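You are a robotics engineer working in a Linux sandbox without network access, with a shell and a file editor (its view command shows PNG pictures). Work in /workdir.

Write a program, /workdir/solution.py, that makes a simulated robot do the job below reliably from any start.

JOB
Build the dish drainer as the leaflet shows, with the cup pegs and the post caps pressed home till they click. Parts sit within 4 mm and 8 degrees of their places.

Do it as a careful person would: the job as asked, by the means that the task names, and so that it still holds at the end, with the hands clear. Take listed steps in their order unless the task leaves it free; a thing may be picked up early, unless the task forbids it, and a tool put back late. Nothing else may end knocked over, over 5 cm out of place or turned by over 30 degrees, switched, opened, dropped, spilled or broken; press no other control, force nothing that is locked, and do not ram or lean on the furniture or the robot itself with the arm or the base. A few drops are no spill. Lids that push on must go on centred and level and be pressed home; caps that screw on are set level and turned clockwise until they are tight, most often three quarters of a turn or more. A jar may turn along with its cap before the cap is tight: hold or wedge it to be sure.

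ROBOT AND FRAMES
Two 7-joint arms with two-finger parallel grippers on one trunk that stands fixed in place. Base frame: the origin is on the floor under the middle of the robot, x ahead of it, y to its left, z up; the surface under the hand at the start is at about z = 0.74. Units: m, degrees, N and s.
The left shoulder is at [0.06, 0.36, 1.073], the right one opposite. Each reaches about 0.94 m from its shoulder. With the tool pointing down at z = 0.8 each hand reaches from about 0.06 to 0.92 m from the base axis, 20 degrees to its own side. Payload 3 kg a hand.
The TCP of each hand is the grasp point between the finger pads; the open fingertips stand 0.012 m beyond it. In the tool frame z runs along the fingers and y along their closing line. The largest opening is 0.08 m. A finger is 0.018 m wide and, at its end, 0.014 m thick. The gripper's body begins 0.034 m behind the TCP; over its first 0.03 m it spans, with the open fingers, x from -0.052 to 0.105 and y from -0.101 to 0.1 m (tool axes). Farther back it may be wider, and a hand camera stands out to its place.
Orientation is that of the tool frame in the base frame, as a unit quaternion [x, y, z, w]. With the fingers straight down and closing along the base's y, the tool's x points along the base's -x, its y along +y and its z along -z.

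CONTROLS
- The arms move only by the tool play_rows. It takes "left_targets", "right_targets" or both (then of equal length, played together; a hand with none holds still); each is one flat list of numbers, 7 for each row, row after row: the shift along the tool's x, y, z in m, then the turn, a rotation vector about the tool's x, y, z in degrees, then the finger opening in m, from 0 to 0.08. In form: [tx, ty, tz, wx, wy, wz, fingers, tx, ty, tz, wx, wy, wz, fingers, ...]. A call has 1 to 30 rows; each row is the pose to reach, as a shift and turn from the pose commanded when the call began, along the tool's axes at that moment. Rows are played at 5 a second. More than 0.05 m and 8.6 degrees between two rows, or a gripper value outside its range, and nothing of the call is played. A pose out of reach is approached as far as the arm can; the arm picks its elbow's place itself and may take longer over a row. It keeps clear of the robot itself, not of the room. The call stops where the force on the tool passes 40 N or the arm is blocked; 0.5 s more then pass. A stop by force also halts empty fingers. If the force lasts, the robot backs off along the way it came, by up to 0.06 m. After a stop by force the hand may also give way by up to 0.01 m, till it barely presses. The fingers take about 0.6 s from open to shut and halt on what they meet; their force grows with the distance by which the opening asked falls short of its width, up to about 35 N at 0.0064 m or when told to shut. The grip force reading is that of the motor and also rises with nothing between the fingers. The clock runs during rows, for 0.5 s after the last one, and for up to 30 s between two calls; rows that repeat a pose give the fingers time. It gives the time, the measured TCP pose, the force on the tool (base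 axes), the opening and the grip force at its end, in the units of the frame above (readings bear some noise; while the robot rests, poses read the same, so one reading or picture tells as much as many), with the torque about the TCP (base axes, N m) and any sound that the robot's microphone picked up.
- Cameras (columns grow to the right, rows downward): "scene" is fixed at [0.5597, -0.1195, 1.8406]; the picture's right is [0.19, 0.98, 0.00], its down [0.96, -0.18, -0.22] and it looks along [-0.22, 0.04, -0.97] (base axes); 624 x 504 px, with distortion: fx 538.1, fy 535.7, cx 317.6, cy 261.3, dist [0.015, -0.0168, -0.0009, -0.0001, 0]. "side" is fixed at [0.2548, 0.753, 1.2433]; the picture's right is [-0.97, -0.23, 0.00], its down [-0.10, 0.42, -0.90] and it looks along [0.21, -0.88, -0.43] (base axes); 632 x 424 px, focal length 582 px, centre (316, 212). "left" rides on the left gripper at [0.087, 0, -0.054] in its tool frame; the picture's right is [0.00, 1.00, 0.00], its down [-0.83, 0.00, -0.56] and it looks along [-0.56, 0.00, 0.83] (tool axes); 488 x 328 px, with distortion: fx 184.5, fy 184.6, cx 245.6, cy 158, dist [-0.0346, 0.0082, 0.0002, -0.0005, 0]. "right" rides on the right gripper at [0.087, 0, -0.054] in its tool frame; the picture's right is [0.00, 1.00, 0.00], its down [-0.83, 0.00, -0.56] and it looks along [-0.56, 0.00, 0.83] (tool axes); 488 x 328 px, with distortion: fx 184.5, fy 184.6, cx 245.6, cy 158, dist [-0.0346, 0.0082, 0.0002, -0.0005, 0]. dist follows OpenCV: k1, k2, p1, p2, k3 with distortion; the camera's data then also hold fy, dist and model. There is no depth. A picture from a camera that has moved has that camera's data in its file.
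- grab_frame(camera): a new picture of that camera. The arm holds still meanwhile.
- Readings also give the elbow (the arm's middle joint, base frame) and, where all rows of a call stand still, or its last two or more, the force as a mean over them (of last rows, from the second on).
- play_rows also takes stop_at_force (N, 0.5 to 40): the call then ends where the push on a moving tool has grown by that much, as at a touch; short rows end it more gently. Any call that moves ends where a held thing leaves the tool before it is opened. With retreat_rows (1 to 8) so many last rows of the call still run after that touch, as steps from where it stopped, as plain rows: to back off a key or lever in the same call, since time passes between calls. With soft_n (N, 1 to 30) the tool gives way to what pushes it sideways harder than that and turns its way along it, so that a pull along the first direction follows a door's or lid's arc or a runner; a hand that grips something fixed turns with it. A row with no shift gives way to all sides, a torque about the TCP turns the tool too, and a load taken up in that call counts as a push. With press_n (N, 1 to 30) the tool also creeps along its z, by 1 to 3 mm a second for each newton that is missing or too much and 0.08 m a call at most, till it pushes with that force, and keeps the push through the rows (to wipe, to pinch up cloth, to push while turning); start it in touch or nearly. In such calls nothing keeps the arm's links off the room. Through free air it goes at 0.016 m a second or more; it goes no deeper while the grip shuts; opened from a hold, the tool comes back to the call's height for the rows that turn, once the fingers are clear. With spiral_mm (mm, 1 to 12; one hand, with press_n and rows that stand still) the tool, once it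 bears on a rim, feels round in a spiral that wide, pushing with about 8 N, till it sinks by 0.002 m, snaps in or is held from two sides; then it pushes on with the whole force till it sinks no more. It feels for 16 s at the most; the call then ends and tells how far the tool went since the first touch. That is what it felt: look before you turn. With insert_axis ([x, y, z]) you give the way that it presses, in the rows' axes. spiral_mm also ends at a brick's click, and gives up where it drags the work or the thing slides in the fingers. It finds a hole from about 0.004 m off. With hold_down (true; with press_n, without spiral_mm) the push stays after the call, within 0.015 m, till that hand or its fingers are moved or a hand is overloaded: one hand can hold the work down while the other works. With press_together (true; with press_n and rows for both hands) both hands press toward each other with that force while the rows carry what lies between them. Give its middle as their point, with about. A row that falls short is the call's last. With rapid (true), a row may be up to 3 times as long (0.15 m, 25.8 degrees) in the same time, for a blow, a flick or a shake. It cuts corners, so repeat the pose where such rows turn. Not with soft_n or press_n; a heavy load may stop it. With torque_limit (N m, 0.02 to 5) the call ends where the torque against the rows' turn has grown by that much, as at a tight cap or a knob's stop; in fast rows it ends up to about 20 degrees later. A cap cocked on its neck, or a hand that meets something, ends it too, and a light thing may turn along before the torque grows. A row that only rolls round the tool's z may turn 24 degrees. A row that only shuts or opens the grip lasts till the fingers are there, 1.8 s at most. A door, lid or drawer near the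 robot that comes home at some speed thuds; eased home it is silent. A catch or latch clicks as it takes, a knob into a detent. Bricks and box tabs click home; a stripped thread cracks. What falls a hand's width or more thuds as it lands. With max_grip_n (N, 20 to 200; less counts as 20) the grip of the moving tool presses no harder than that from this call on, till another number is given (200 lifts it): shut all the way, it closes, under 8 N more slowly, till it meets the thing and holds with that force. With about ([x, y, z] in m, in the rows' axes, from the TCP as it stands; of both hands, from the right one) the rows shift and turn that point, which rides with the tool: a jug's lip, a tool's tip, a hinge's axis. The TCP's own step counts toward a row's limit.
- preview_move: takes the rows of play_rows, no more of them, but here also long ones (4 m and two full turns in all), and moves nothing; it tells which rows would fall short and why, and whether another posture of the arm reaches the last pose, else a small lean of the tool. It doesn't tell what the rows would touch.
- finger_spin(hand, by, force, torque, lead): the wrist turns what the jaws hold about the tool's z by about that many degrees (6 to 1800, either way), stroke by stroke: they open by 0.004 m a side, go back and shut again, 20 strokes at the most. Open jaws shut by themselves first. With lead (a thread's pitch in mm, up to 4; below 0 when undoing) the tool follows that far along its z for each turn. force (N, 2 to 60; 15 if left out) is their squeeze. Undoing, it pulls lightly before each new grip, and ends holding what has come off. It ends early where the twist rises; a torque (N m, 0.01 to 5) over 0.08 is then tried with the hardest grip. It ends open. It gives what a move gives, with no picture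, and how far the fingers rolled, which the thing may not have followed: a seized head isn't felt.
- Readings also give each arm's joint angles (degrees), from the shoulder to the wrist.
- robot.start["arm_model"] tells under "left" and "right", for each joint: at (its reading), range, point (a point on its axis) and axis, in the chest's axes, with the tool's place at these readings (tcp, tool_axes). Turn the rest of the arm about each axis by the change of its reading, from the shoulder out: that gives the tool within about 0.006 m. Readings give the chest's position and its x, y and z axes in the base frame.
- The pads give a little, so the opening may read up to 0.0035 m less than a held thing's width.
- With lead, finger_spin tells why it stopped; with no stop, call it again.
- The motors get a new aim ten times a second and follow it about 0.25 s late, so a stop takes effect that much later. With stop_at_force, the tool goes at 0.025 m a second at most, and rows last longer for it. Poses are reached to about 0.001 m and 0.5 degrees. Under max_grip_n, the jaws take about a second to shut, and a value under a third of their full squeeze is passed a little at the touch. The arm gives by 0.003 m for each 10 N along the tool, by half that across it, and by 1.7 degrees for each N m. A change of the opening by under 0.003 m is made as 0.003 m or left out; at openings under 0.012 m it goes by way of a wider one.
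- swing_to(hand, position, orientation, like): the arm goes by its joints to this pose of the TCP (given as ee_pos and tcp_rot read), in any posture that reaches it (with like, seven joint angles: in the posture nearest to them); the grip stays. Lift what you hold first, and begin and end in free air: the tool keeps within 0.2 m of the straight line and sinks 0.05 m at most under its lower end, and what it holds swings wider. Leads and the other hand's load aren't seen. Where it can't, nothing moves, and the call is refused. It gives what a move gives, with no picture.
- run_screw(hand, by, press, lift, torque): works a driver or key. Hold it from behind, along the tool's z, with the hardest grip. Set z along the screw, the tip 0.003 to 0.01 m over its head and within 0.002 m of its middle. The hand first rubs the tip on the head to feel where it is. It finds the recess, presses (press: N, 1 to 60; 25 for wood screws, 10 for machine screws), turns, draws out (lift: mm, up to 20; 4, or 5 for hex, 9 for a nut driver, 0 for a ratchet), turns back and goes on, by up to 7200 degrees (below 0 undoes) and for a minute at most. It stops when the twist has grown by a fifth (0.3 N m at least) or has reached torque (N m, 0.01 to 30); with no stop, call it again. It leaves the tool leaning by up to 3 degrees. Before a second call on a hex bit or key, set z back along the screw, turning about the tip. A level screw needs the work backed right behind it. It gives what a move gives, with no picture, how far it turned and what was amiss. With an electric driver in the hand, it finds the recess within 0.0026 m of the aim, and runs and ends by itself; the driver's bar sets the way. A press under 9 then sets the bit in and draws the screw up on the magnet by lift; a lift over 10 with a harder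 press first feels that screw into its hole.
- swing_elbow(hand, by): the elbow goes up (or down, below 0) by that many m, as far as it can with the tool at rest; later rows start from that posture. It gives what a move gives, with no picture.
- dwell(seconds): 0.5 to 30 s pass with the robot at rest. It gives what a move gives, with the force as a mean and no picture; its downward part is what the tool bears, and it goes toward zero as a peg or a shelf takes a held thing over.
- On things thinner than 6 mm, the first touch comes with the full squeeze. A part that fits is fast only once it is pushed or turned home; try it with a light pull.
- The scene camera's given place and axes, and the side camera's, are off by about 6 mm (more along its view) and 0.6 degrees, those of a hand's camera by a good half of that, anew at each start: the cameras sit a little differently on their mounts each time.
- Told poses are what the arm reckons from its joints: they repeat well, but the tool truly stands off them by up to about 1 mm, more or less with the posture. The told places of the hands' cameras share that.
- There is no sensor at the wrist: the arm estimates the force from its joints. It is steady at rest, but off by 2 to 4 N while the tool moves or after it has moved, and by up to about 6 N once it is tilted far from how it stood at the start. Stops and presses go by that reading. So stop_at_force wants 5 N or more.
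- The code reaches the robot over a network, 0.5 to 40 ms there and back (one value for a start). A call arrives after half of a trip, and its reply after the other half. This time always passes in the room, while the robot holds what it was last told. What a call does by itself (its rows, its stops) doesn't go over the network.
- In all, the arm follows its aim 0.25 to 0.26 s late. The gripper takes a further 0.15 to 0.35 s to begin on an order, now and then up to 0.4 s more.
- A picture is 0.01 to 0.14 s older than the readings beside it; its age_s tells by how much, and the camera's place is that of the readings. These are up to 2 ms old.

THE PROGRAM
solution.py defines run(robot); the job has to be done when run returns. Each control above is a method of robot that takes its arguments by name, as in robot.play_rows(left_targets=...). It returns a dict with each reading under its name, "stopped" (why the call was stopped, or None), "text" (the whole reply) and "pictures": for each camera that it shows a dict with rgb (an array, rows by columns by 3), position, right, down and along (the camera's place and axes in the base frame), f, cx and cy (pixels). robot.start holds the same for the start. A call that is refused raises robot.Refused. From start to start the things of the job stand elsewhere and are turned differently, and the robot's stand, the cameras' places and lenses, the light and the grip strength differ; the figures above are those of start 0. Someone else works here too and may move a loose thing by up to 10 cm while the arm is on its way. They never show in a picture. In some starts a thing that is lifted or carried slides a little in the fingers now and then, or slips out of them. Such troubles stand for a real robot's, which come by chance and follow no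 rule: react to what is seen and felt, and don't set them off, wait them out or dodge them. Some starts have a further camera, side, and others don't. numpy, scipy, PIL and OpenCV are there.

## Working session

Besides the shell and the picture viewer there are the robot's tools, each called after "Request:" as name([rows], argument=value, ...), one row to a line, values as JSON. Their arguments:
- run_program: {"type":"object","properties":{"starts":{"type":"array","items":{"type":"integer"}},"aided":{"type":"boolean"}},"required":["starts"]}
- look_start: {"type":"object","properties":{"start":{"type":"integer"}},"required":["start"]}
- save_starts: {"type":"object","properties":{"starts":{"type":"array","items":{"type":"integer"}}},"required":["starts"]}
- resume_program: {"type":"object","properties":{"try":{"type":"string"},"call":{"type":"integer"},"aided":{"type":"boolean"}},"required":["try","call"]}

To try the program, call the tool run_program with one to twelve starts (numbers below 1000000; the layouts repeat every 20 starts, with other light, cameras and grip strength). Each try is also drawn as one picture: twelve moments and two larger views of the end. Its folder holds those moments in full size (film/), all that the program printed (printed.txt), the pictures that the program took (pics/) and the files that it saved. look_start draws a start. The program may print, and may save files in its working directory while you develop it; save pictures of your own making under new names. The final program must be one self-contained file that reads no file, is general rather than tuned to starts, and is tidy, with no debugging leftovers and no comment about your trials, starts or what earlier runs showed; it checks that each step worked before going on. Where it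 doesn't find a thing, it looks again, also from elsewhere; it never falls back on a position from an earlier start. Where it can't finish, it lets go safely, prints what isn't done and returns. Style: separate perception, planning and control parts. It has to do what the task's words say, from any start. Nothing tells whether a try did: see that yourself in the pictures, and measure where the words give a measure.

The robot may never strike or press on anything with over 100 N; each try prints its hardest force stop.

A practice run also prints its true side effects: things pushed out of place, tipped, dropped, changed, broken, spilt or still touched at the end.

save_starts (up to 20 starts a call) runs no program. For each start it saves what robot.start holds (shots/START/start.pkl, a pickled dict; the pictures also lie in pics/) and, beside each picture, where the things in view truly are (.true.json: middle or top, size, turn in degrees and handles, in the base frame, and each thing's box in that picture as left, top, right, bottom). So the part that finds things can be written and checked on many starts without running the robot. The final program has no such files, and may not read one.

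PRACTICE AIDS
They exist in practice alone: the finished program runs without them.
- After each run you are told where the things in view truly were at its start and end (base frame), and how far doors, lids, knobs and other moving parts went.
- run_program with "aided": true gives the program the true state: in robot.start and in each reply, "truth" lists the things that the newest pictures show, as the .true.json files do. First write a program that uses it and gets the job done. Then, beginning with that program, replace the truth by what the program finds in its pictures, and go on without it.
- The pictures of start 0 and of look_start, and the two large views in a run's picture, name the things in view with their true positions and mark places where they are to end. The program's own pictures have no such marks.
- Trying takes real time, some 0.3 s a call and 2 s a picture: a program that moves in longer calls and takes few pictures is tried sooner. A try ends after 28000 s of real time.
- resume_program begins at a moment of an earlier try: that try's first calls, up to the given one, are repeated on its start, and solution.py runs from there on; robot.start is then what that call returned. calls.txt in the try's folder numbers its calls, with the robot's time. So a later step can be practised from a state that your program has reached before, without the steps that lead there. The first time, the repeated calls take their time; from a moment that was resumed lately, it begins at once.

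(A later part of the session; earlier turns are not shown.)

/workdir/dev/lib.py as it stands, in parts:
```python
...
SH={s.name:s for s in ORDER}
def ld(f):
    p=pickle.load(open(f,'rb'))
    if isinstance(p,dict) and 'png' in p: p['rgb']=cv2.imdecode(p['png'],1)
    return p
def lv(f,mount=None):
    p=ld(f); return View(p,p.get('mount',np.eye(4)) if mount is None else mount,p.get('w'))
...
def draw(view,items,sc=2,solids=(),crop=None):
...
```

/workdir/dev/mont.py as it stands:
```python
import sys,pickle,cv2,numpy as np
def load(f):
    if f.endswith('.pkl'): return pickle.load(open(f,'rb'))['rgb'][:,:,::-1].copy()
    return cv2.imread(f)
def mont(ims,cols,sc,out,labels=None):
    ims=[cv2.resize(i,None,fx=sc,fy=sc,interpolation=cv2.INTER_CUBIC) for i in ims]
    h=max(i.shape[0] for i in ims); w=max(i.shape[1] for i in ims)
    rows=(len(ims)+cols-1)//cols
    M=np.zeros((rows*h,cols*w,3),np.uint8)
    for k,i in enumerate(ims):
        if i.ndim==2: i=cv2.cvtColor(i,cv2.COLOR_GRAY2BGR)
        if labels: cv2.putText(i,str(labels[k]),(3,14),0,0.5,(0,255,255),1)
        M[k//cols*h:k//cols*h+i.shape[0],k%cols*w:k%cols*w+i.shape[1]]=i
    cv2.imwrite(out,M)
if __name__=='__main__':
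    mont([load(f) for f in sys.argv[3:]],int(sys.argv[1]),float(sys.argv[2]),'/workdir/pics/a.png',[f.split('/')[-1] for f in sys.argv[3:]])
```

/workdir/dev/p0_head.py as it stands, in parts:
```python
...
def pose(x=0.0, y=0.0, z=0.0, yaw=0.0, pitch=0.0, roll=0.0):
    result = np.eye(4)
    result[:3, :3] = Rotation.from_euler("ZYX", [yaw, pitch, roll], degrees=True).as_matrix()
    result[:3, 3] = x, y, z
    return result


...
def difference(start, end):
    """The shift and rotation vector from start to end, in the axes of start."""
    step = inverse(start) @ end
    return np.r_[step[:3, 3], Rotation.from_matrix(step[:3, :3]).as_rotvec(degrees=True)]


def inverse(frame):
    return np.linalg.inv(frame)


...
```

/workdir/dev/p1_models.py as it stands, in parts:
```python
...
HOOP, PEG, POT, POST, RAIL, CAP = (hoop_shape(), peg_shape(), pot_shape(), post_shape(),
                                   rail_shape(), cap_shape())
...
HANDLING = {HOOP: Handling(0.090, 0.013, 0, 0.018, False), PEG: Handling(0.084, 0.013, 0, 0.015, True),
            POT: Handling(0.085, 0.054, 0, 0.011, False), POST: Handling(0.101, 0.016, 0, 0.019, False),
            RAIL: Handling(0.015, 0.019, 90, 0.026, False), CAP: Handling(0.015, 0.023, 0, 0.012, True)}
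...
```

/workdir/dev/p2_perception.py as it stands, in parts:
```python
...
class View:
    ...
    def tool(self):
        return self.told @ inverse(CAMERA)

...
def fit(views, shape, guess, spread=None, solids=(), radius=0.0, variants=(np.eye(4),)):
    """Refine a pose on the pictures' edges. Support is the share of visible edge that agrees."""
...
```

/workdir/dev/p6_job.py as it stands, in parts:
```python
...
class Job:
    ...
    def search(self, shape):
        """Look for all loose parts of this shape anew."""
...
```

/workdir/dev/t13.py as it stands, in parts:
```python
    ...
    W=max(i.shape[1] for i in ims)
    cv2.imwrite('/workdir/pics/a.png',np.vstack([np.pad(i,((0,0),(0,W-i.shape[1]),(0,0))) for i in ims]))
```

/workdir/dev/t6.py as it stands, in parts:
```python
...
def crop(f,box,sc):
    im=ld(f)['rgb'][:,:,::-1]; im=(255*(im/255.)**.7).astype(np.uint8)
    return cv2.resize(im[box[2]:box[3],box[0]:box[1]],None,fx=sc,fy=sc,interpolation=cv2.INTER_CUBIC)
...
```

Request:
run_program(starts=[1,2,3,4,5,6])

```text
start 1: the program ran to its end; ended at 699 s after 474 calls; force stops 0; side effects: none; picture: runs/008_start1/film.png
truly, at the start (base frame, m): drainer base middle [0.498, -0.256, 0.755], turned -96.0 degrees; plate hoop middle [0.516, -0.501, 0.791], turned -90.0 degrees; corner post middle [0.536, 0.119, 0.809], turned -90.0 degrees; plate hoop middle [0.516, -0.547, 0.791], turned -90.0 degrees; corner post middle [0.536, 0.073, 0.809], turned -90.0 degrees; plate hoop middle [0.516, -0.593, 0.791], turned -90.0 degrees; corner post middle [0.536, 0.027, 0.809], turned -90.0 degrees; plate hoop middle [0.516, -0.639, 0.791], turned -90.0 degrees; corner post middle [0.536, -0.019, 0.809], turned -90.0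 degrees; cutlery pot middle [0.402, -0.552, 0.79], turned -57.0 degrees; side rail middle [0.301, -0.244, 0.747], turned -85.0 degrees; cutlery pot middle [0.314, -0.611, 0.79], turned 3.0 degrees; side rail middle [0.353, -0.26, 0.747], turned -90.0 degrees; cup peg middle [0.466, 0.119, 0.792], turned -90.0 degrees; post cap middle [0.357, 0.069, 0.749], turned 150.0 degrees; cup peg middle [0.466, 0.073, 0.792], turned -90.0 degrees
truly, at the end (base frame, m): drainer base middle [0.498, -0.256, 0.755], turned -96.0 degrees; plate hoop middle [0.509, -0.148, 0.797], turned -96.0 degrees; corner post middle [0.564, -0.428, 0.816], turned -155.0 degrees; plate hoop middle [0.505, -0.185, 0.797], turned -96.0 degrees; corner post middle [0.401, -0.413, 0.816], turned -155.0 degrees; plate hoop middle [0.502, -0.218, 0.797], turned -95.0 degrees; corner post middle [0.596, -0.1, 0.816], turned -140.0 degrees; plate hoop middle [0.512, -0.117, 0.797], turned -95.0 degrees; corner post middle [0.433, -0.084, 0.816], turned -95.0 degrees; cutlery pot middle [0.452, -0.379, 0.8], turned -63.0 degrees; side rail middle [0.417, -0.248, 0.862], turned -96.0 degrees; cutlery pot middle [0.52, -0.385, 0.8], turned 27.0 degrees; side rail middle [0.579, -0.263, 0.862], turned -96.0 degrees; cup peg middle [0.46, -0.256, 0.799], turned -110.0 degrees; post cap middle [0.564, -0.428, 0.878], turned -154.0 degrees; cup peg middle [0.455, -0.314, 0.799], turned -96.0 degrees

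start 2: the program ran to its end; ended at 728 s after 478 calls; force stops 1, the hardest at 40 N; side effects: none; picture: runs/008_start2/film.png
truly, at the start (base frame, m): drainer base middle [0.5, -0.155, 0.755], turned -85.0 degrees; plate hoop middle [0.516, -0.401, 0.791], turned -90.0 degrees; corner post middle [0.536, 0.219, 0.809], turned -90.0 degrees; plate hoop middle [0.516, -0.447, 0.791], turned -90.0 degrees; corner post middle [0.536, 0.173, 0.809], turned -90.0 degrees; plate hoop middle [0.516, -0.493, 0.791], turned -90.0 degrees; corner post middle [0.536, 0.127, 0.809], turned -90.0 degrees; plate hoop middle [0.516, -0.539, 0.791], turned -90.0 degrees; corner post middle [0.536, 0.081, 0.809], turned -90.0 degrees; cutlery pot middle [0.379, -0.404, 0.79], turned 0.0 degrees; side rail middle [0.29, -0.201, 0.747], turned -95.0 degrees; cutlery pot middle [0.648, -0.465, 0.79], turned 160.0 degrees; side rail middle [0.355, -0.139, 0.747], turned -89.0 degrees; cup peg middle [0.466, 0.219, 0.792], turned -90.0 degrees; post cap middle [0.369, 0.093, 0.749], turned -127.0 degrees; cup peg middle [0.466, 0.173, 0.792], turned -90.0 degrees
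truly, at the end (base frame, m): drainer base middle [0.499, -0.155, 0.755], turned -85.0 degrees; plate hoop middle [0.487, -0.016, 0.797], turned -85.0 degrees; corner post middle [0.404, 0.002, 0.816], turned -96.0 degrees; plate hoop middle [0.491, -0.05, 0.797], turned -85.0 degrees; corner post middle [0.567, 0.016, 0.816], turned -146.0 degrees; plate hoop middle [0.493, -0.081, 0.797], turned -85.0 degrees; corner post middle [0.431, -0.327, 0.816], turned -137.0 degrees; plate hoop middle [0.497, -0.118, 0.797], turned -85.0 degrees; corner post middle [0.595, -0.313, 0.816], turned -145.0 degrees; cutlery pot middle [0.544, -0.278, 0.8], turned 20.0 degrees; side rail middle [0.582, -0.148, 0.862], turned -85.0 degrees; cutlery pot middle [0.477, -0.284, 0.8], turned 134.0 degrees; side rail middle [0.418, -0.162, 0.862], turned -85.0 degrees; cup peg middle [0.538, -0.156, 0.799], turned -100.0 degrees; post cap middle [0.567, 0.015, 0.878], turned -137.0 degrees; cup peg middle [0.462, -0.163, 0.799], turned -101.0 degrees

start 3: the program ran to its end; ended at 520 s after 334 calls; force stops 0; side effects: dr post1 is still touched; picture: runs/008_start3/film.png
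truly, at the start (base frame, m): drainer base middle [0.535, -0.078, 0.755], turned -92.0 degrees; plate hoop middle [0.566, -0.301, 0.791], turned -90.0 degrees; corner post middle [0.586, 0.319, 0.809], turned -90.0 degrees; plate hoop middle [0.566, -0.347, 0.791], turned -90.0 degrees; corner post middle [0.586, 0.273, 0.809], turned -90.0 degrees; plate hoop middle [0.566, -0.393, 0.791], turned -90.0 degrees; corner post middle [0.586, 0.227, 0.809], turned -90.0 degrees; plate hoop middle [0.566, -0.439, 0.791], turned -90.0 degrees; corner post middle [0.586, 0.181, 0.809], turned -90.0 degrees; cutlery pot middle [0.418, -0.371, 0.79], turned -70.0 degrees; side rail middle [0.331, -0.141, 0.747], turned -89.0 degrees; cutlery pot middle [0.408, -0.451, 0.79], turned -4.0 degrees; side rail middle [0.39, -0.053, 0.747], turned -94.0 degrees; cup peg middle [0.516, 0.319, 0.792], turned -90.0 degrees; post cap middle [0.441, 0.169, 0.749], turned 51.0 degrees; cup peg middle [0.516, 0.273, 0.792], turned -90.0 degrees
truly, at the end (base frame, m): drainer base middle [0.535, -0.078, 0.755], turned -92.0 degrees; plate hoop middle [0.538, -0.006, 0.797], turned -92.0 degrees; corner post middle [0.447, -0.24, 0.816], turned -47.0 degrees; plate hoop middle [0.541, 0.065, 0.797], turned -92.0 degrees; corner post middle [0.381, 0.68, 1.021], turned -87.0 degrees; plate hoop middle [0.545, 0.035, 0.784], turned -92.0 degrees; corner post middle [0.624, 0.084, 0.816], turned -32.0 degrees; plate hoop middle [0.537, -0.04, 0.797], turned -92.0 degrees; corner post middle [0.611, -0.246, 0.816], turned -152.0 degrees; cutlery pot middle [0.565, -0.205, 0.8], turned -87.0 degrees; side rail middle [0.331, -0.141, 0.747], turned -89.0 degrees; cutlery pot middle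 [0.497, -0.202, 0.8], turned 24.0 degrees; side rail middle [0.38, -0.054, 0.747], turned -93.0 degrees; cup peg middle [0.573, -0.084, 0.799], turned -108.0 degrees; post cap middle [0.441, 0.169, 0.749], turned 51.0 degrees; cup peg middle [0.498, -0.081, 0.799], turned -92.0 degrees
Not done: dropped

start 4: the program ran to its end; ended at 773 s after 487 calls; force stops 0; side effects: none; picture: runs/008_start4/film.png
truly, at the start (base frame, m): drainer base middle [0.514, -0.183, 0.755], turned -91.0 degrees; plate hoop middle [0.516, -0.401, 0.791], turned -90.0 degrees; corner post middle [0.536, 0.219, 0.809], turned -90.0 degrees; plate hoop middle [0.516, -0.447, 0.791], turned -90.0 degrees; corner post middle [0.536, 0.173, 0.809], turned -90.0 degrees; plate hoop middle [0.516, -0.493, 0.791], turned -90.0 degrees; corner post middle [0.536, 0.127, 0.809], turned -90.0 degrees; plate hoop middle [0.516, -0.539, 0.791], turned -90.0 degrees; corner post middle [0.536, 0.081, 0.809], turned -90.0 degrees; cutlery pot middle [0.354, -0.404, 0.79], turned 86.0 degrees; side rail middle [0.295, -0.224, 0.747], turned -91.0 degrees; cutlery pot middle [0.32, -0.498, 0.79], turned 68.0 degrees; side rail middle [0.341, -0.115, 0.747], turned -89.0 degrees; cup peg middle [0.466, 0.219, 0.792], turned -90.0 degrees; post cap middle [0.408, 0.106, 0.749], turned -18.0 degrees; cup peg middle [0.466, 0.173, 0.792], turned -90.0 degrees
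truly, at the end (base frame, m): drainer base middle [0.514, -0.183, 0.755], turned -91.0 degrees; plate hoop middle [0.516, -0.044, 0.797], turned -91.0 degrees; corner post middle [0.434, -0.017, 0.816], turned -96.0 degrees; plate hoop middle [0.515, -0.074, 0.797], turned -91.0 degrees; corner post middle [0.598, -0.019, 0.816], turned -136.0 degrees; plate hoop middle [0.514, -0.111, 0.797], turned -91.0 degrees; corner post middle [0.43, -0.346, 0.816], turned -143.0 degrees; plate hoop middle [0.514, -0.145, 0.797], turned -91.0 degrees; corner post middle [0.593, -0.349, 0.816], turned -150.0 degrees; cutlery pot middle [0.546, -0.309, 0.8], turned 100.0 degrees; side rail middle [0.412, -0.192, 0.817], turned -84.0 degrees; cutlery pot middle [0.478, -0.308, 0.8], turned 68.0 degrees; side rail middle [0.595, -0.184, 0.862], turned -91.0 degrees; cup peg middle [0.552, -0.188, 0.799], turned -106.0 degrees; post cap middle [0.593, -0.349, 0.878], turned 11.0 degrees; cup peg middle [0.476, -0.187, 0.799], turned -106.0 degrees

start 5: the program ran to its end; ended at 307 s after 190 calls; force stops 0; side effects: none; picture: runs/008_start5/film.png
truly, at the start (base frame, m): drainer base middle [0.495, -0.157, 0.755], turned -89.0 degrees; plate hoop middle [0.516, -0.401, 0.791], turned -90.0 degrees; corner post middle [0.536, 0.219, 0.809], turned -90.0 degrees; plate hoop middle [0.516, -0.447, 0.791], turned -90.0 degrees; corner post middle [0.536, 0.173, 0.809], turned -90.0 degrees; plate hoop middle [0.516, -0.493, 0.791], turned -90.0 degrees; corner post middle [0.536, 0.127, 0.809], turned -90.0 degrees; plate hoop middle [0.516, -0.539, 0.791], turned -90.0 degrees; corner post middle [0.536, 0.081, 0.809], turned -90.0 degrees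; cutlery pot middle [0.301, -0.445, 0.79], turned 20.0 degrees; side rail middle [0.299, -0.054, 0.747], turned -86.0 degrees; cutlery pot middle [0.315, -0.531, 0.79], turned 174.0 degrees; side rail middle [0.358, -0.129, 0.747], turned -88.0 degrees; cup peg middle [0.466, 0.219, 0.792], turned -90.0 degrees; post cap middle [0.392, 0.255, 0.749], turned 79.0 degrees; cup peg middle [0.466, 0.173, 0.792], turned -90.0 degrees
truly, at the end (base frame, m): drainer base middle [0.495, -0.157, 0.755], turned -89.0 degrees; plate hoop middle [0.493, -0.017, 0.797], turned -89.0 degrees; corner post middle [0.536, 0.219, 0.809], turned -90.0 degrees; plate hoop middle [0.493, -0.051, 0.797], turned -89.0 degrees; corner post middle [0.536, 0.173, 0.809], turned -90.0 degrees; plate hoop middle [0.494, -0.086, 0.797], turned -89.0 degrees; corner post middle [0.536, 0.127, 0.809], turned -90.0 degrees; plate hoop middle [0.494, -0.119, 0.797], turned -89.0 degrees; corner post middle [0.536, 0.081, 0.809], turned -90.0 degrees; cutlery pot middle [0.301, -0.445, 0.79], turned 20.0 degrees; side rail middle [0.299, -0.054, 0.747], turned -86.0 degrees; cutlery pot middle [0.315, -0.531, 0.79], turned 174.0 degrees; side rail middle [0.262, -0.129, 0.747], turned -88.0 degrees; cup peg middle [0.533, -0.161, 0.799], turned -105.0 degrees; post cap middle [0.392, 0.255, 0.749], turned 79.0 degrees; cup peg middle [0.458, -0.162, 0.799], turned -105.0 degrees
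Not done: dropped

start 6: the program ran to its end; ended at 169 s after 85 calls; force stops 0; side effects: none; picture: runs/008_start6/film.png
truly, at the start (base frame, m): drainer base middle [0.487, -0.127, 0.755], turned -92.0 degrees; plate hoop middle [0.516, -0.351, 0.791], turned -90.0 degrees; corner post middle [0.536, 0.269, 0.809], turned -90.0 degrees; plate hoop middle [0.516, -0.397, 0.791], turned -90.0 degrees; corner post middle [0.536, 0.223, 0.809], turned -90.0 degrees; plate hoop middle [0.516, -0.443, 0.791], turned -90.0 degrees; corner post middle [0.536, 0.177, 0.809], turned -90.0 degrees; plate hoop middle [0.516, -0.489, 0.791], turned -90.0 degrees; corner post middle [0.536, 0.131, 0.809], turned -90.0 degrees; cutlery pot middle [0.309, -0.422, 0.79], turned 168.0 degrees; side rail middle [0.285, -0.133, 0.747], turned -86.0 degrees; cutlery pot middle [0.353, -0.523, 0.79], turned -119.0 degrees; side rail middle [0.347, -0.086, 0.747], turned -88.0 degrees; cup peg middle [0.466, 0.269, 0.792], turned -90.0 degrees; post cap middle [0.362, 0.304, 0.749], turned 38.0 degrees; cup peg middle [0.466, 0.223, 0.792], turned -90.0 degrees
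truly, at the end (base frame, m): drainer base middle [0.487, -0.127, 0.755], turned -92.0 degrees; plate hoop middle [0.491, 0.013, 0.797], turned -92.0 degrees; corner post middle [0.536, 0.269, 0.809], turned -90.0 degrees; plate hoop middle [0.517, -0.393, 0.791], turned -90.0 degrees; corner post middle [0.536, 0.223, 0.809], turned -90.0 degrees; plate hoop middle [0.516, -0.443, 0.791], turned -90.0 degrees; corner post middle [0.536, 0.177, 0.809], turned -90.0 degrees; plate hoop middle [0.516, -0.489, 0.791], turned -90.0 degrees; corner post middle [0.536, 0.131, 0.809], turned -90.0 degrees; cutlery pot middle [0.309, -0.422, 0.79], turned 168.0 degrees; side rail middle [0.285, -0.133, 0.747], turned -86.0 degrees; cutlery pot middle [0.353, -0.523, 0.79], turned -119.0 degrees; side rail middle [0.337, -0.087, 0.747], turned -87.0 degrees; cup peg middle [0.466, 0.269, 0.792], turned -90.0 degrees; post cap middle [0.362, 0.304, 0.749], turned 38.0 degrees; cup peg middle [0.466, 0.223, 0.792], turned -90.0 degrees
Not done: dropped
```

```bash
cd /workdir/runs; cat > /workdir/dev/brief.py <<'EOF'
import sys,re
for d in sys.argv[1:]:
    print('==',d)
    out=[]
    for l in open(d+'/log.txt'):
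        t=l.split()
        if t[1] in('INSTALL','ASIDE'): out.append('\n%s %s %s%s %s'%(t[0],t[1][0],t[3],t[4][0],t[5][0] if t[1][0]=='I' else ''))
        elif t[1]=='hold':
            v=[float(x) for x in re.search(r'\[(.*)\]',l).group(1).split()]
            big=max(abs(v[0]),abs(v[1]))>1.2 or abs(v[2])>2.5 or max(map(abs,v[3:]))>.8 or float(t[-1])<.5
            if big: out.append('<%s w%s %s %s>'%(t[2],t[3],' '.join('%.1f'%x for x in v),t[-1]))
        elif t[1]=='seated': out.append('s%s,%s'%(t[2],t[3]))
        elif t[1] in('SPIRAL','LOST'): out.append(t[1])
        elif t[1]=='short': out.append('short')
        elif t[1]=='!' and ('thud' in l or 'limit' in l or 'left the' in l or 'slip' in l or 'leav' in l): out.append('!'+l[10:130].strip())
        elif t[1]=='check':
            v=[float(x) for x in re.search(r'\[(.*)\]',l).group(1).split()]; s=float(l.split('|')[1].split(',')[0])
            if s<.65 or max(map(abs,v))>2: out.append('check%.2f %s'%(s,v))
    txt=' '.join(out).split('\n')
    print('\n'.join(l for l in txt if len(l.split())>5 or (l and abs(float((re.search(r' s(-?[\d.]+),',l) or [0,9])[1]))>2)))
EOF
python3 /workdir/dev/brief.py 008_start*
```

```text
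== 008_start1
015 A raill  
018 I hoop0 r short s1.4,0 
024 I hoop1 r s1.0,0 check0.16 [-2.11, -0.27, 0.0] 
030 I hoop2 r <high w0.0117 -0.1 0.5 2.0 0.1 0.1 0.1 0.48> s0.9,0 
042 I peg0 r s2.2,1 
060 I peg3 r s2.2,1 
096 I post3 l short s-0.0,0 
102 I rail0 r s1.8,0 check1.00 [0.34, 3.21, 0.0] 
== 008_start2
015 A raill  
030 I hoop2 r s0.8,0 check0.25 [-0.02, 1.17, -0.0] 
042 I peg0 l s2.0,1 check0.48 [0.24, -0.5, 0.0] 
048 I peg1 l s1.4,1 check0.61 [-0.16, -0.63, 0.0] 
054 I peg2 r short SPIRAL s-0.4,1 
060 I peg3 l s2.1,1 
066 I pot0 r short s0.3,0 
102 I rail0 l s-0.9,0 check1.00 [0.24, 2.46, -0.0] 
108 I rail1 l s12.7,0 check0.45 [1.09, 0.01, 0.0] 
120 I cap1 r short !ight [] stopped in row 2 (right hand): the force on the tool passed its limit at 40 N (the readings are from after the s SPIRAL s23.3,0 !ight [heard: thud] None (0.4370 -0.3272 0.9070 109.9) [0.2 0.9 1.9] check0.30 [-0.78, 0.08, -0.0] 
132 I cap3 l s0.4,1 check0.64 [0.24, -0.26, 0.0]
== 008_start3
015 A railr  
024 I hoop1 r <low w0.0115 0.2 0.1 -0.7 0.0 0.1 -0.1 0.39> SPIRAL s-0.0,0 check0.18 [-1.45, -1.13, 0.0] 
042 I peg0 l s1.1,1 check0.61 [-0.04, -0.34, 0.0] 
048 I peg1 l SPIRAL s0.4,1 
060 I peg3 l <high w0.0118 -0.1 -0.0 -2.8 -0.0 -0.1 0.0 0.6> SPIRAL s11.7,1 check0.58 [0.46, -1.82, 0.0] 
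090 I post2 l s2.6,0 
096 I post3 l <high w0.0072 0.1 0.1 -5.6 0.1 0.1 0.0 0.58>
== 008_start4
021 I hoop1 r s0.9,0 check0.23 [-0.97, 0.84, 0.0] 
039 I peg0 l s1.7,1 check0.58 [-0.45, -0.65, 0.0] 
045 I peg1 l s1.5,1 check0.63 [-0.33, -0.48, 0.0] 
051 I peg2 r SPIRAL s2.3,1 
063 I pot0 r LOST 
101 I post3 l short s-3.0,0 
107 I rail0 r s-1.7,0 check0.98 [-0.6, -3.93, -0.0] 
113 I rail1 l SPIRAL s24.5,0 check0.50 [2.24, -4.44, 0.0] 
125 I cap1 r short short SPIRAL s21.8,0 check0.28 [-1.19, -1.3, 0.0] 
137 I cap3 l <grip w0.0221 -0.2 0.0 -0.4 0.0 -0.0 -0.0 0.44> <low w0.0221 0.3 0.1 -0.8 -0.0 0.0 0.0 0.48> s1.2,1 check0.46 [-0.09, -0.22, -0.0]
== 008_start5
015 A raill  
054 I peg2 r !ight [] stopped in row 3 (right hand): the held thing left the tool; the commanded pose is now the measured one (0.4664 <high w0.0 0.1 0.9 -0.4 -0.0 0.0 -0.0 0.12>
== 008_start6
015 A raill  
024 I hoop1 r !ight [] stopped in row 4 (right hand): the held thing left the tool; the commanded pose is now the measured one (0.5171 <high w0.0 0.1 0.6 1.4 -0.0 0.0 -0.0 0.4>
```

```bash
cd /workdir/runs; tail -12 008_start5/log.txt | cut -c1-260; echo; tail -12 008_start6/log.txt | cut -c1-260; echo; grep -A14 "024 INST" 008_start3/log.txt | cut -c1-130;  grep -A22 "060 INST" 008_start3/log.txt | cut -c1-130; tail -8 008_start3/log.txt | cut -c1-130; echo; grep -A12 "063 INST" 008_start4/log.txt | cut -c1-130; tail -5 008_start6/calls.txt | cut -c1-200
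```

```text
053    push 0.8458 (0.4578 -0.1621 0.8473 165.7) [-1.3 0 2.9]
053    ! left [heard: snap] stopped in row 9 (left hand): the force on the tool changed by as much as was asked; the commanded pose now lies on the row's line, as far along as the tool got (0.4587 -0.1629 0.8368 165.7) [-0.1 0.1 1.9]
053    push 0.8238 (0.4587 -0.1629 0.8368 165.7) [-0.1 0.1 1.9]
053  seated 1.0 1 [1.19 -1.11]
054  check (0.4572 -0.1621 0.7521 0.7)|0.88,100 [0.29 -0.42 0]
054 INSTALL cup peg 2 right 0.4 (0.4662 0.0810 0.7440 0.3) lean 0 [0.3 t0 o27] [0.1 t0 o27]
055  high (0.4656 0.0822 0.7440 0.3)|0.89,97
056  low (0.4663 0.0821 0.7440 0.3)|0.95,99 (0.4653 0.0821 0.7453 0.3)|0.93,196
056  grip 0.0124 [1 -1.1 3]
057    hold grip 0.0124 [0.09 0.34 0.17 0.03 -0.04 0] 1.0
057    ! right [] stopped in row 3 (right hand): the held thing left the tool; the commanded pose is now the measured one (0.4664 0.0821 0.9762 -179.9) [0.5 -0.9 0]
058    hold high 0.0 [0.07 0.89 -0.38 -0.02 0.01 -0] 0.12

023    push 0.8528 (0.4914 0.0128 0.8530 178.2) [1.1 -1.6 -1.3]
023    ! right [] stopped in row 7 (right hand): the force on the tool changed by as much as was asked; the commanded pose now lies on the row's line, as far along as the tool got (0.4916 0.0134 0.8411 178.3) [0.4 0 -0.3]
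023    push 0.8358 (0.4916 0.0134 0.8411 178.3) [0.4 0 -0.3]
023  seated 1.3 0 [-0.68 0.96]
024  check (0.4928 0.0127 0.7499 -1.6)|0.90,126 [0.4 0.2 0]
024 INSTALL plate hoop 1 right 2.1 (0.5172 -0.3976 0.7440 -179.9) lean 0 [0.0 t180 o27] [2.1 t0 o18]
025  high (0.5177 -0.3977 0.7440 0.3)|0.95,129
026  low (0.5180 -0.3970 0.7440 0.0)|0.89,126 (0.5174 -0.3971 0.7451 0.1)|0.87,255
026  grip 0.0119 [-2.1 -2.6 0.2]
027    hold grip 0.0119 [0.1 0.15 -0.19 -0.08 -0.03 0.23] 0.71
027    ! right [] stopped in row 4 (right hand): the held thing left the tool; the commanded pose is now the measured one (0.5171 -0.3971 0.8647 179.7) [2.2 -0.4 -0.6]
028    hold high 0.0 [0.14 0.64 1.4 -0.03 0.04 -0.01] 0.4

024 INSTALL plate hoop 1 right 2.1 (0.5657 -0.3937 0.7440 0.2) lean 0 [0.0 t0 o27] [2.1 t0 o18]
025  high (0.5660 -0.3937 0.7440 0.1)|0.95,129
026  low (0.5661 -0.3938 0.7440 0.0)|0.91,126 (0.5654 -0.3937 0.7450 0.1)|0.93,255
026  grip 0.0115 [-1.1 -0.1 1]
027    hold grip 0.0115 [0.13 0.12 -0.49 -0.04 0.02 0.12] 0.82
028    hold high 0.0115 [0.03 -0.12 -0.46 -0.09 -0.08 0.3] 0.64
028  base (0.5351 -0.0792 0.7395 -2.0)|0.93,1055
029    hold low 0.0115 [0.18 0.12 -0.67 0.02 0.1 -0.15] 0.39
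029  base (0.5352 -0.0790 0.7397 -2.0)|0.93,1819
029    ! right [] stopped in row 4 (right hand): the force on the tool changed by as much as was asked; the commanded pose now lie
029    push 0.8518 (0.5400 0.0282 0.8581 177.6) [0.4 0.6 1.4]
029    SPIRAL
029    ! right [] stopped in row 10 (right hand): it sank and bears again, or is held from two sides; the commanded pose is now th
029    ! right [] stopped in row 2 (right hand): the force on the tool changed by as much as was asked; the commanded pose now lie
029    push 0.8348 (0.5406 0.0283 0.8387 177.8) [-1.2 0.9 0.4]
060 INSTALL cup peg 3 left 0.2 (0.5165 0.1810 0.7440 0.3) lean 0 [0.2 t0 o27] [0.0 t345 o27]
061  high (0.5163 0.1815 0.7440 0.3)|0.98,96
062  low (0.5169 0.1819 0.7440 0.3)|0.98,99 (0.5158 0.1818 0.7455 0.3)|0.96,196
062  grip 0.0122 [1.5 0 1.8]
063    hold grip 0.0122 [0.32 0.25 -0.25 -0.04 -0.28 0.01] 1.0
064    hold high 0.0118 [-0.14 -0.01 -2.76 -0.04 -0.05 0] 0.6
064  base (0.5355 -0.0770 0.7403 -2.0)|0.91,609
065    hold low 0.0118 [-0.44 -0.14 0.93 -0 -0.09 -0] 0.58
065  base (0.5356 -0.0770 0.7402 -2.0)|0.84,1133
065    ! left [heard: snap] stopped in row 4 (left hand): the force on the tool changed by as much as was asked; the commanded pos
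065    push 0.8457 (0.4958 -0.1381 0.8509 163.0) [0.9 -0.5 -5]
065    SPIRAL
065    ! left [] stopped in row 6 (left hand): the force on the tool changed by as much as was asked; the commanded pose now lies 
065    push 0.8237 (0.4984 -0.1407 0.8474 163.3) [1.1 3 0.8]
065  seated 11.7 1 [2.16 -2.8]
066  check (0.4959 -0.1395 0.7509 -2.0)|0.58,101 [0.46 -1.82 0]
066 INSTALL cutlery pot 0 right 0.4 (0.4177 -0.3721 0.7400 -0.0) lean 0 [0.3 t30 o68] [0.1 t15 o68]
067  high (0.4171 -0.3722 0.7400 30.0)|0.88,162
068  low (0.4171 -0.3719 0.7400 30.0)|0.89,162 (0.4170 -0.3720 0.7402 30.0)|0.88,324
068  grip 0.0529 [-1.4 -0.5 0.6]
069    hold grip 0.0529 [-0.08 0.23 0.07 0.02 -0.01 -0.01] 0.89
070    hold high 0.0529 [0.21 0.15 0.05 0 -0.16 0] 0.91
070  base (0.5345 -0.0792 0.7401 -2.0)|0.82,585
095  seated 2.6 0 [1.07 -0.1]
096  check (0.6249 0.0844 0.7506 -1.9)|0.85,113 [0.73 -0.27 0]
096 INSTALL corner post 3 left 0.1 (0.5860 0.2733 0.7440 0.3) lean 0 [0.0 t0 o30] [0.1 t345 o30]
097  high (0.5868 0.2736 0.7440 0.3)|0.90,108
098  low (0.5868 0.2738 0.7440 0.3)|0.88,111 (0.5865 0.2737 0.7445 0.3)|0.87,219
098  grip 0.015 [0 1.3 0.6]
099    hold grip 0.015 [0.26 0.45 -0.14 0.14 -0.05 0.01] 0.89
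100    hold high 0.0072 [0.05 0.06 -5.56 0.13 0.05 0] 0.58

063 INSTALL cutlery pot 0 right 1.2 (0.3548 -0.4041 0.7400 -0.0) lean 10 [0.0 t0 o68] [0.2 t15 o68]
064  high (0.3553 -0.4034 0.7400 -0.0)|0.93,162
065  low (0.3569 -0.4056 0.7400 -0.0)|0.19,162 (0.3551 -0.4035 0.7406 -0.0)|0.52,324
065  grip 0.0 [0 -1.5 -0.2]
065 LOST cutlery pot
071 cutlery pot (0.4059 -0.4505 0.7400 -0.0)|0.93,328
071 cutlery pot (0.3218 -0.4985 0.7400 -0.0)|0.91,332
071 INSTALL cutlery pot 0 right 0.2 (0.4059 -0.4505 0.7400 -0.0) lean 0 [0.1 t0 o68] [0.1 t15 o68]
072  high (0.4058 -0.4501 0.7400 -0.0)|0.86,162
073  low (0.4062 -0.4499 0.7400 -0.0)|0.76,164 (0.4054 -0.4500 0.7411 -0.0)|0.85,326
073  grip 0.0538 [0.4 -1.4 0.6]
074    hold grip 0.0538 [0.07 0.36 0.27 0 -0.1 -0.02] 0.81
075    hold high 0.0538 [0.17 0.46 0.25 0.06 -0.09 0.01] 0.85
81 160.4 s grab_frame
82 161.5 s play_rows
83 164.9 s play_rows
84 164.9 s grab_frame
85 169.5 s play_rows
```

```bash
cd /workdir/dev; cat > sv.py <<'EOF'
import sys,pickle,cv2,numpy as np
# usage: sv.py run n n n run n n ...  -> montage of views
ims=[];d=None;sc=1;cols=3;crop=None
for a in sys.argv[1:]:
    if a.startswith('sc='): sc=float(a[3:]); continue
    if a.startswith('cols='): cols=int(a[5:]); continue
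    if a.startswith('crop='): crop=list(map(int,a[5:].split(','))); continue
    if not a.isdigit(): d=a; continue
    p=pickle.load(open(f'/workdir/runs/{d}/v{int(a):03d}.pkl','rb')); im=cv2.imdecode(p['png'],1)[:,:,::-1]
    im=cv2.resize(im,(488,328)) if im.shape[1]!=488 else im
    if crop: im=im[crop[2]:crop[3],crop[0]:crop[1]]
    im=cv2.resize(im,None,fx=sc,fy=sc,interpolation=cv2.INTER_CUBIC).copy()
    cv2.putText(im,f'{d} {a}',(3,12),0,.45,(0,255,255),1); ims.append(im)
while len(ims)%cols: ims.append(ims[0]*0)
cv2.imwrite('/workdir/pics/a.png',np.vstack([np.hstack(ims[i:i+cols]) for i in range(0,len(ims),cols)]))
EOF
python3 sv.py crop=120,368,40,260 sc=1.5 cols=4 008_start3 27 28 29 30 63 64 65 66 99 100 008_start5 57 58 008_start6 27 28 008_start4 64 65
```

```text
(no output)
```

View /workdir/pics/a.png

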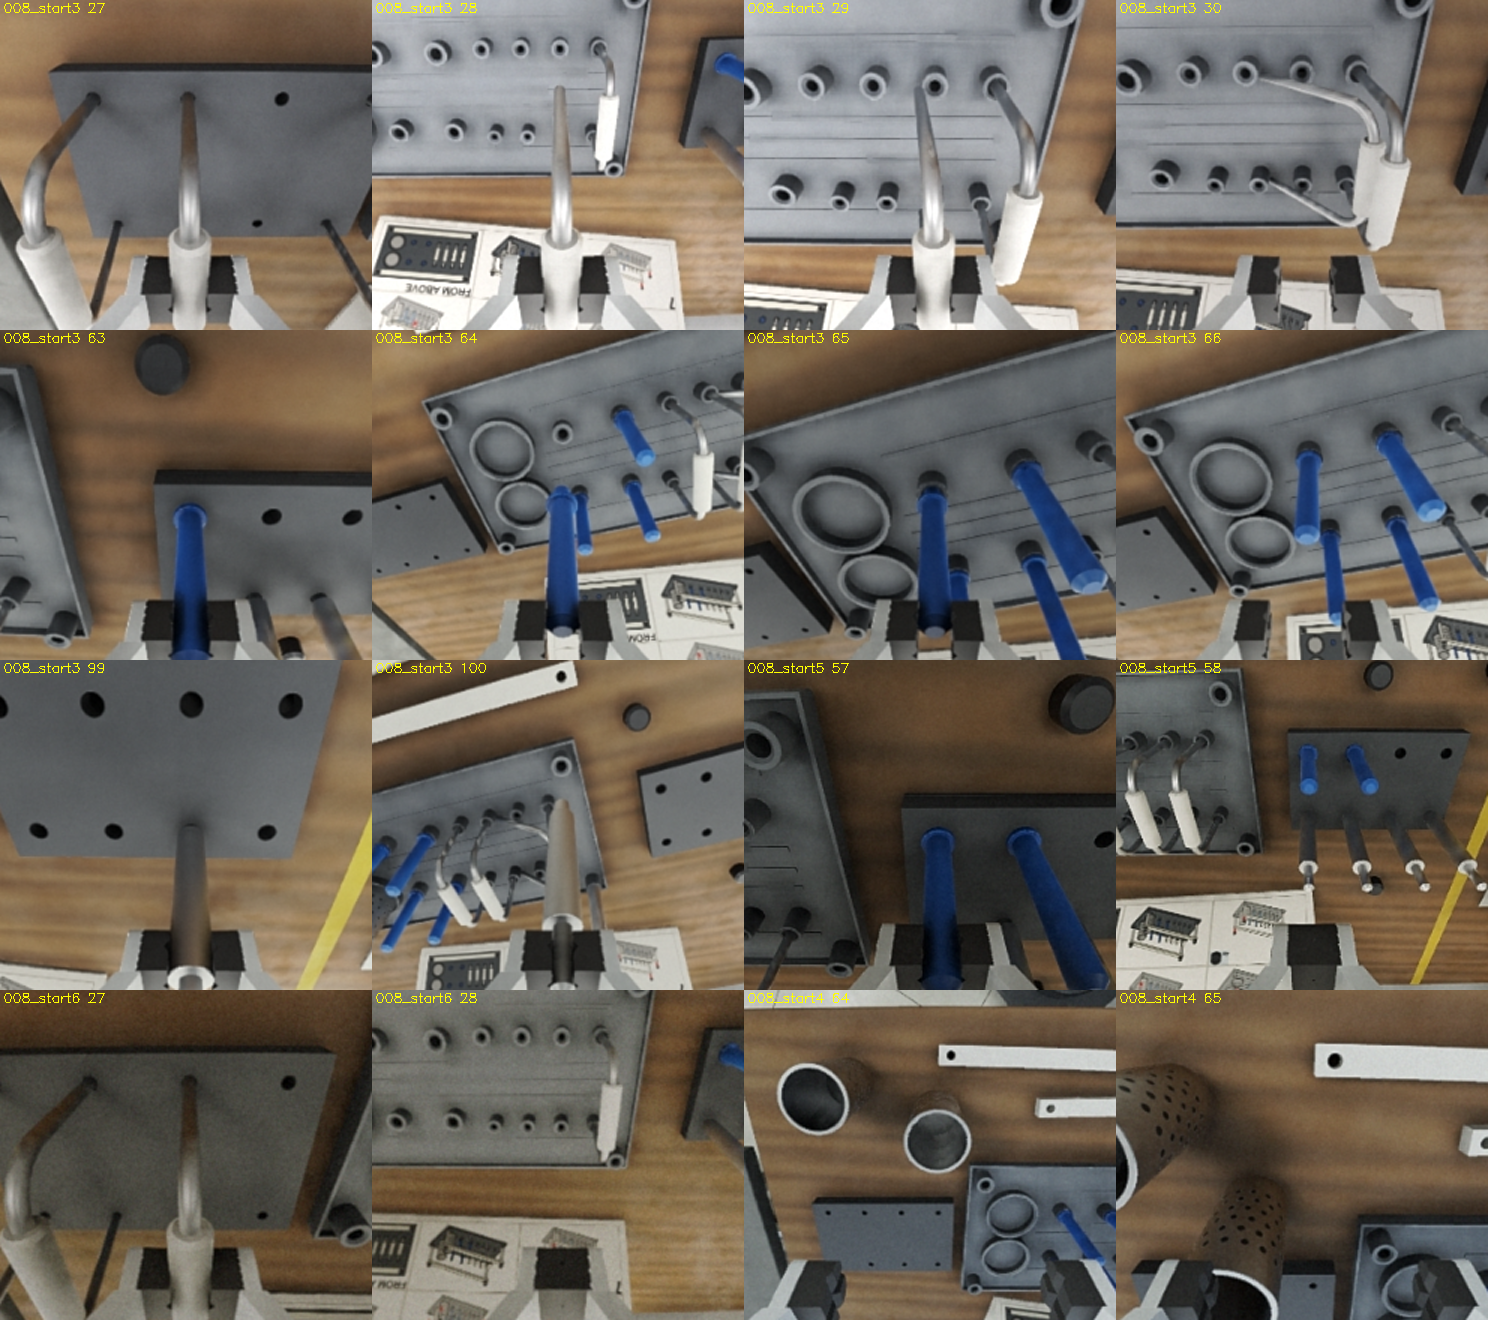

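```bash
cd /workdir/runs; f(){ grep -A$3 "$2 INST" 008_start$1/log.txt | grep -v "hold\| high\| low\| grip" | sed 's/the force on the tool changed.*got/F/; s/; the commanded pose is now the measured one//' | cut -c1-150; echo; }; f 2 054 20; f 4 051 19; f 3 048 19; f 2 108 16; f 4 101 16; grep -h short 008_start*/log.txt | cut -c1-100
```

```text
054 INSTALL cup peg 2 right 0.3 (0.4668 0.0804 0.7440 0.3) lean 0 [0.3 t0 o27] [0.0 t0 o27]
054    short left (0.3800 0.6800 1.0800 180.0) [0 -0 -0 -0.11 0 -0.34]
058  base (0.4989 -0.1565 0.7398 5.0)|0.92,558
059  base (0.4991 -0.1564 0.7399 5.0)|0.91,946
059    ! right [] stopped in row 4 (right hand): F (0.5424 -0.2145 0.8485 -175.3) [0.8 1.7 0.2]
059    push 0.8453 (0.5424 -0.2145 0.8485 -175.3) [0.8 1.7 0.2]
059    SPIRAL
059    ! right [heard: snap] stopped in row 7 (right hand): F (0.5443 -0.2147 0.8348 -175.2) [2.9 1.3 1]
059    push 0.8233 (0.5443 -0.2147 0.8348 -175.2) [2.9 1.3 1]
059  seated -0.4 1 [2.29 0.2]
060  check (0.5426 -0.2150 0.7506 5.0)|0.65,99 [0.28 -0.17 0]
060 INSTALL cup peg 3 left 0.3 (0.4666 0.1264 0.7440 0.3) lean 0 [0.2 t0 o27] [0.1 t330 o27]

051 INSTALL cup peg 2 right 0.4 (0.4662 0.0815 0.7440 0.0) lean 0 [0.3 t0 o27] [0.1 t0 o27]
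055  base (0.5147 -0.1831 0.7410 -0.6)|0.92,497
056  base (0.5149 -0.1829 0.7409 -0.6)|0.90,872
056    ! right [] stopped in row 4 (right hand): F (0.5530 -0.2453 0.8499 179.4) [0.8 -0.6 -0.5]
056    push 0.8461 (0.5530 -0.2453 0.8499 179.4) [0.8 -0.6 -0.5]
056    SPIRAL
056    ! right [heard: snap] stopped in row 7 (right hand): F (0.5517 -0.2461 0.8384 179.5) [0.1 1.8 1.5]
056    push 0.8241 (0.5517 -0.2461 0.8384 179.5) [0.1 1.8 1.5]
056  seated 2.3 1 [-0.77 -0.85]
057  check (0.5525 -0.2460 0.7516 -0.6)|0.66,100 [0.2 -0.7 0]
057 INSTALL cup peg 3 left 0.3 (0.4661 0.1275 0.7440 0.0) lean 0 [0.2 t0 o27] [0.0 t345 o27]

048 INSTALL cup peg 1 left 0.2 (0.5160 0.2730 0.7440 0.3) lean 0 [0.2 t0 o27] [0.0 t345 o27]
052  base (0.5357 -0.0769 0.7404 -1.9)|0.94,703
053  base (0.5359 -0.0771 0.7403 -2.0)|0.89,1353
053    ! left [] stopped in row 4 (left hand): F (0.4987 -0.0803 0.8487 163.1) [-0.5 1.3 0.6]
053    push 0.845 (0.4987 -0.0803 0.8487 163.1) [-0.5 1.3 0.6]
053    SPIRAL
053    ! left [heard: snap] stopped in row 6 (left hand): F (0.5015 -0.0809 0.8354 162.8) [-0.6 -2.6 2.1]
053    push 0.823 (0.5015 -0.0809 0.8354 162.8) [-0.6 -2.6 2.1]
053  seated 0.4 1 [3.58 -1.04]
054  check (0.4978 -0.0789 0.7510 -2.0)|0.73,100 [-0.07 0.89 0]
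054 INSTALL cup peg 2 left 0.2 (0.5163 0.2270 0.7440 0.3) lean 0 [0.2 t0 o27] [0.0 t345 o27]

108 INSTALL side rail 1 left 3.3 (0.3448 -0.1398 0.7400 4.9) lean 0 [2.6 t180 o33] [0.7 t180 o33]
112  base (0.4992 -0.1514 0.7413 4.8)|1.00,20
113  base (0.4988 -0.1529 0.7412 5.0)|0.65,218
113    push 0.8924 (0.4176 -0.1604 0.8937 94.8) [-2.2 0.4 2.8]
113    ! left [] stopped in row 7 (left hand): F (0.4180 -0.1603 0.8840 95.3) [-1.1 -0.1 1.5]
113    push 0.8674 (0.4180 -0.1603 0.8840 95.3) [-1.1 -0.1 1.5]
113  seated 12.7 0 [0.8 -0.05]
114  check (0.4182 -0.1599 0.8562 5.5)|0.45,122 [1.09 0.01 0]
114 INSTALL post cap 0 right 0.9 (0.3037 0.0494 0.7400 0.0) lean 0 [0.1 t15 o37] [0.8 t285 o37]

101 INSTALL corner post 3 left 0.1 (0.5361 0.2196 0.7440 0.0) lean 0 [0.1 t0 o30] [0.0 t345 o30]
101    short right (0.3800 -0.6800 1.0800 180.0) [-0 -0 -0 0.23 0 -0.34]
105  base (0.5132 -0.1827 0.7423 -0.9)|0.85,348
106  base (0.5128 -0.1829 0.7428 -0.9)|0.84,611
106    push 0.8687 (0.4337 -0.0170 0.8688 164.3) [0.1 -1.3 -0.7]
106    push 0.8507 (0.4334 -0.0168 0.8517 164.3) [-0.5 -0.6 0.7]
106  seated -3.0 0 [-0.33 -0.07]
107  check (0.4319 -0.0164 0.7538 -0.9)|0.86,113 [-1.49 0.29 -0]
107 INSTALL side rail 0 right 2.5 (0.3413 -0.1152 0.7400 1.4) lean 0 [1.6 t0 o28] [0.9 t0 o33]

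018    short left (0.3800 0.6800 1.0800 180.0) [0 -0 -0.01 -0.23 -0.11 -0.34]
096    short left (0.5360 -0.0182 1.0240 165.2) [0 -0 0 -0.15 0.6 0.03]
054    short left (0.3800 0.6800 1.0800 180.0) [0 -0 -0 -0.11 0 -0.34]
066    short left (0.3800 0.6800 1.0800 180.0) [0 -0 -0 -0.23 0 -0.34]
124    short right (0.4308 -0.3275 0.9027 109.9) [-0 0 -0.01 -0.23 -0.17 0.1]
101    short right (0.3800 -0.6800 1.0800 180.0) [-0 -0 -0 0.23 0 -0.34]
129    short right (0.4304 -0.3471 0.9036 -105.7) [-0 -0 -0.01 0.18 0.17 -0.2]
130    short right (0.4306 -0.3472 0.9007 -105.7) [-0 -0 -0.01 0.51 -0.45 0.35]
```

```bash
cd /workdir/dev; cat > t14.py <<'EOF'
from lib import *
def hold(run,n):
    v=lv(f'/workdir/runs/{run}/v{n:03d}.pkl'); name,held,tag=ld(f'/workdir/runs/{run}/h{n:03d}.pkl'); return v,SH[name],held
if __name__=='__main__':
  ims=[]
  for run,n in [('008_start3',28),('008_start3',29),('008_start3',63),('008_start3',64),('008_start3',65),('008_start3',100)]:
    v,sh,held=hold(run,n); g=v.tool@held; piv=pose(z=HANDLING[sh].height)
    res=[]
    for dz in np.arange(0,0.022,0.003):
        for roll in ((-6,-3,0,3,6) if sh is HOOP else (0,)):
            g2=g@piv@pose(z=-dz,roll=roll)@inverse(piv)
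            f=fit([v],sh,g2,np.array([.002,.002,.003,2,2,.5]))
            res.append((f.support,difference(g@piv,f.pose@piv)*[1e3,1e3,1e3,1,1,1],f.pose))
    res.sort(key=lambda r:-r[0]); print(run,n,sh.name)
    for r in res[:3]: print('  %.2f'%r[0],r[1].round(1))
    ims.append(draw(v,[(sh,res[0][2])],4,crop=(205,285,90,270)))
  cv2.imwrite('/workdir/pics/a.png',np.hstack(ims))
EOF
python3 t14.py
```

```text
008_start3 28 plate hoop
  0.66 [-0.1  0.2 -0.6 -0.4 -0.1  0.3]
  0.64 [ 0.1  0.3 -0.6 -0.4 -0.   0.3]
  0.58 [  2.7  -0.3 -12.3  -0.4   1.   -0.5]
008_start3 29 plate hoop
  0.81 [ 0.8  0.3 -0.9 -4.7  0.2  0.1]
  0.79 [ 0.8  0.3 -0.9 -4.7 -0.   0.1]
  0.67 [-0.3  0.3 -3.1 -4.9 -1.2  0.2]
008_start3 63 cup peg
  0.98 [-4.4  0.4  1.6 -0.1 -3.1  0. ]
  0.94 [-5.7  0.2 -0.8  0.  -5.6  0. ]
  0.87 [-4.   0.1 -2.2  0.4 -2.7  0. ]
008_start3 64 cup peg
  0.73 [ -1.7   0.3 -11.8  -0.7  -0.3  -0. ]
  0.72 [-2.2  0.6 -4.8 -0.9 -0.9  0. ]
  0.71 [ -2.4   0.4 -11.4  -0.8  -0.8  -0. ]
008_start3 65 cup peg
  0.94 [-5.5  0.  -9.5 -0.6 -3.3 -0. ]
  0.94 [-5.4  0.  -9.7 -0.6 -3.2 -0. ]
  0.91 [-4.7  0.2 -6.2 -0.8 -0.8 -0. ]
008_start3 100 corner post
  0.90 [ -0.9   0.4 -20.5  -0.1  -0.5   0. ]
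  0.89 [ -1.5   0.4 -17.6  -0.2   0.2   0. ]
  0.74 [  2.9  -0.3 -10.5   0.5   1.3   0. ]
```

View /workdir/pics/a.png

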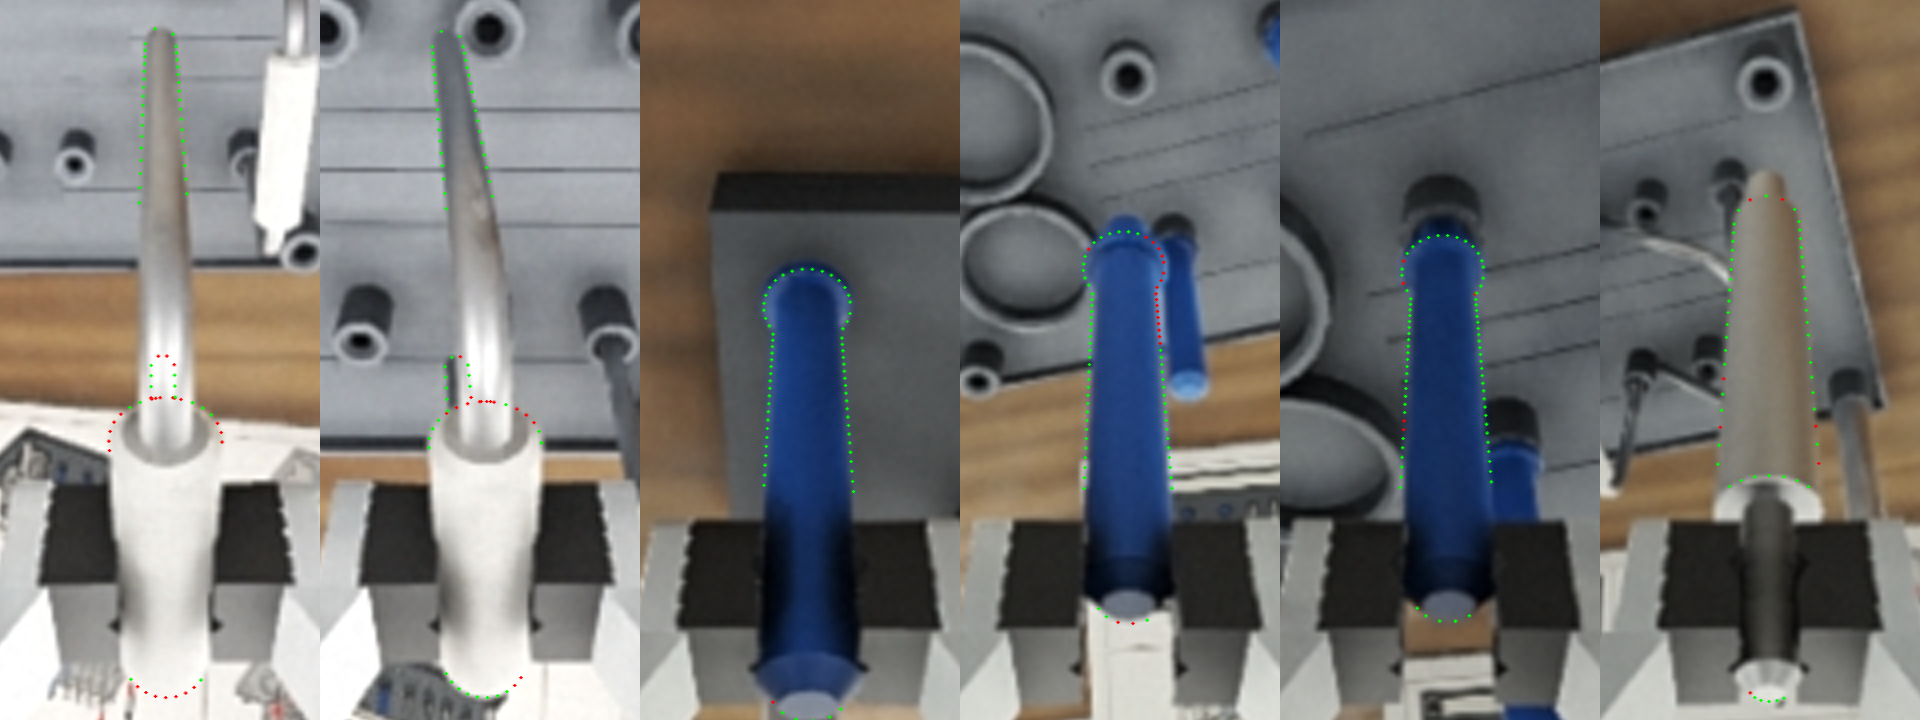

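```bash
cd /workdir/dev; python3 sv.py crop=144,344,20,240 sc=1.8 cols=4 007_start0 121 122 123 133 134 135 008_start1 118 119 120 124 125 126
```

```text
(no output)
```

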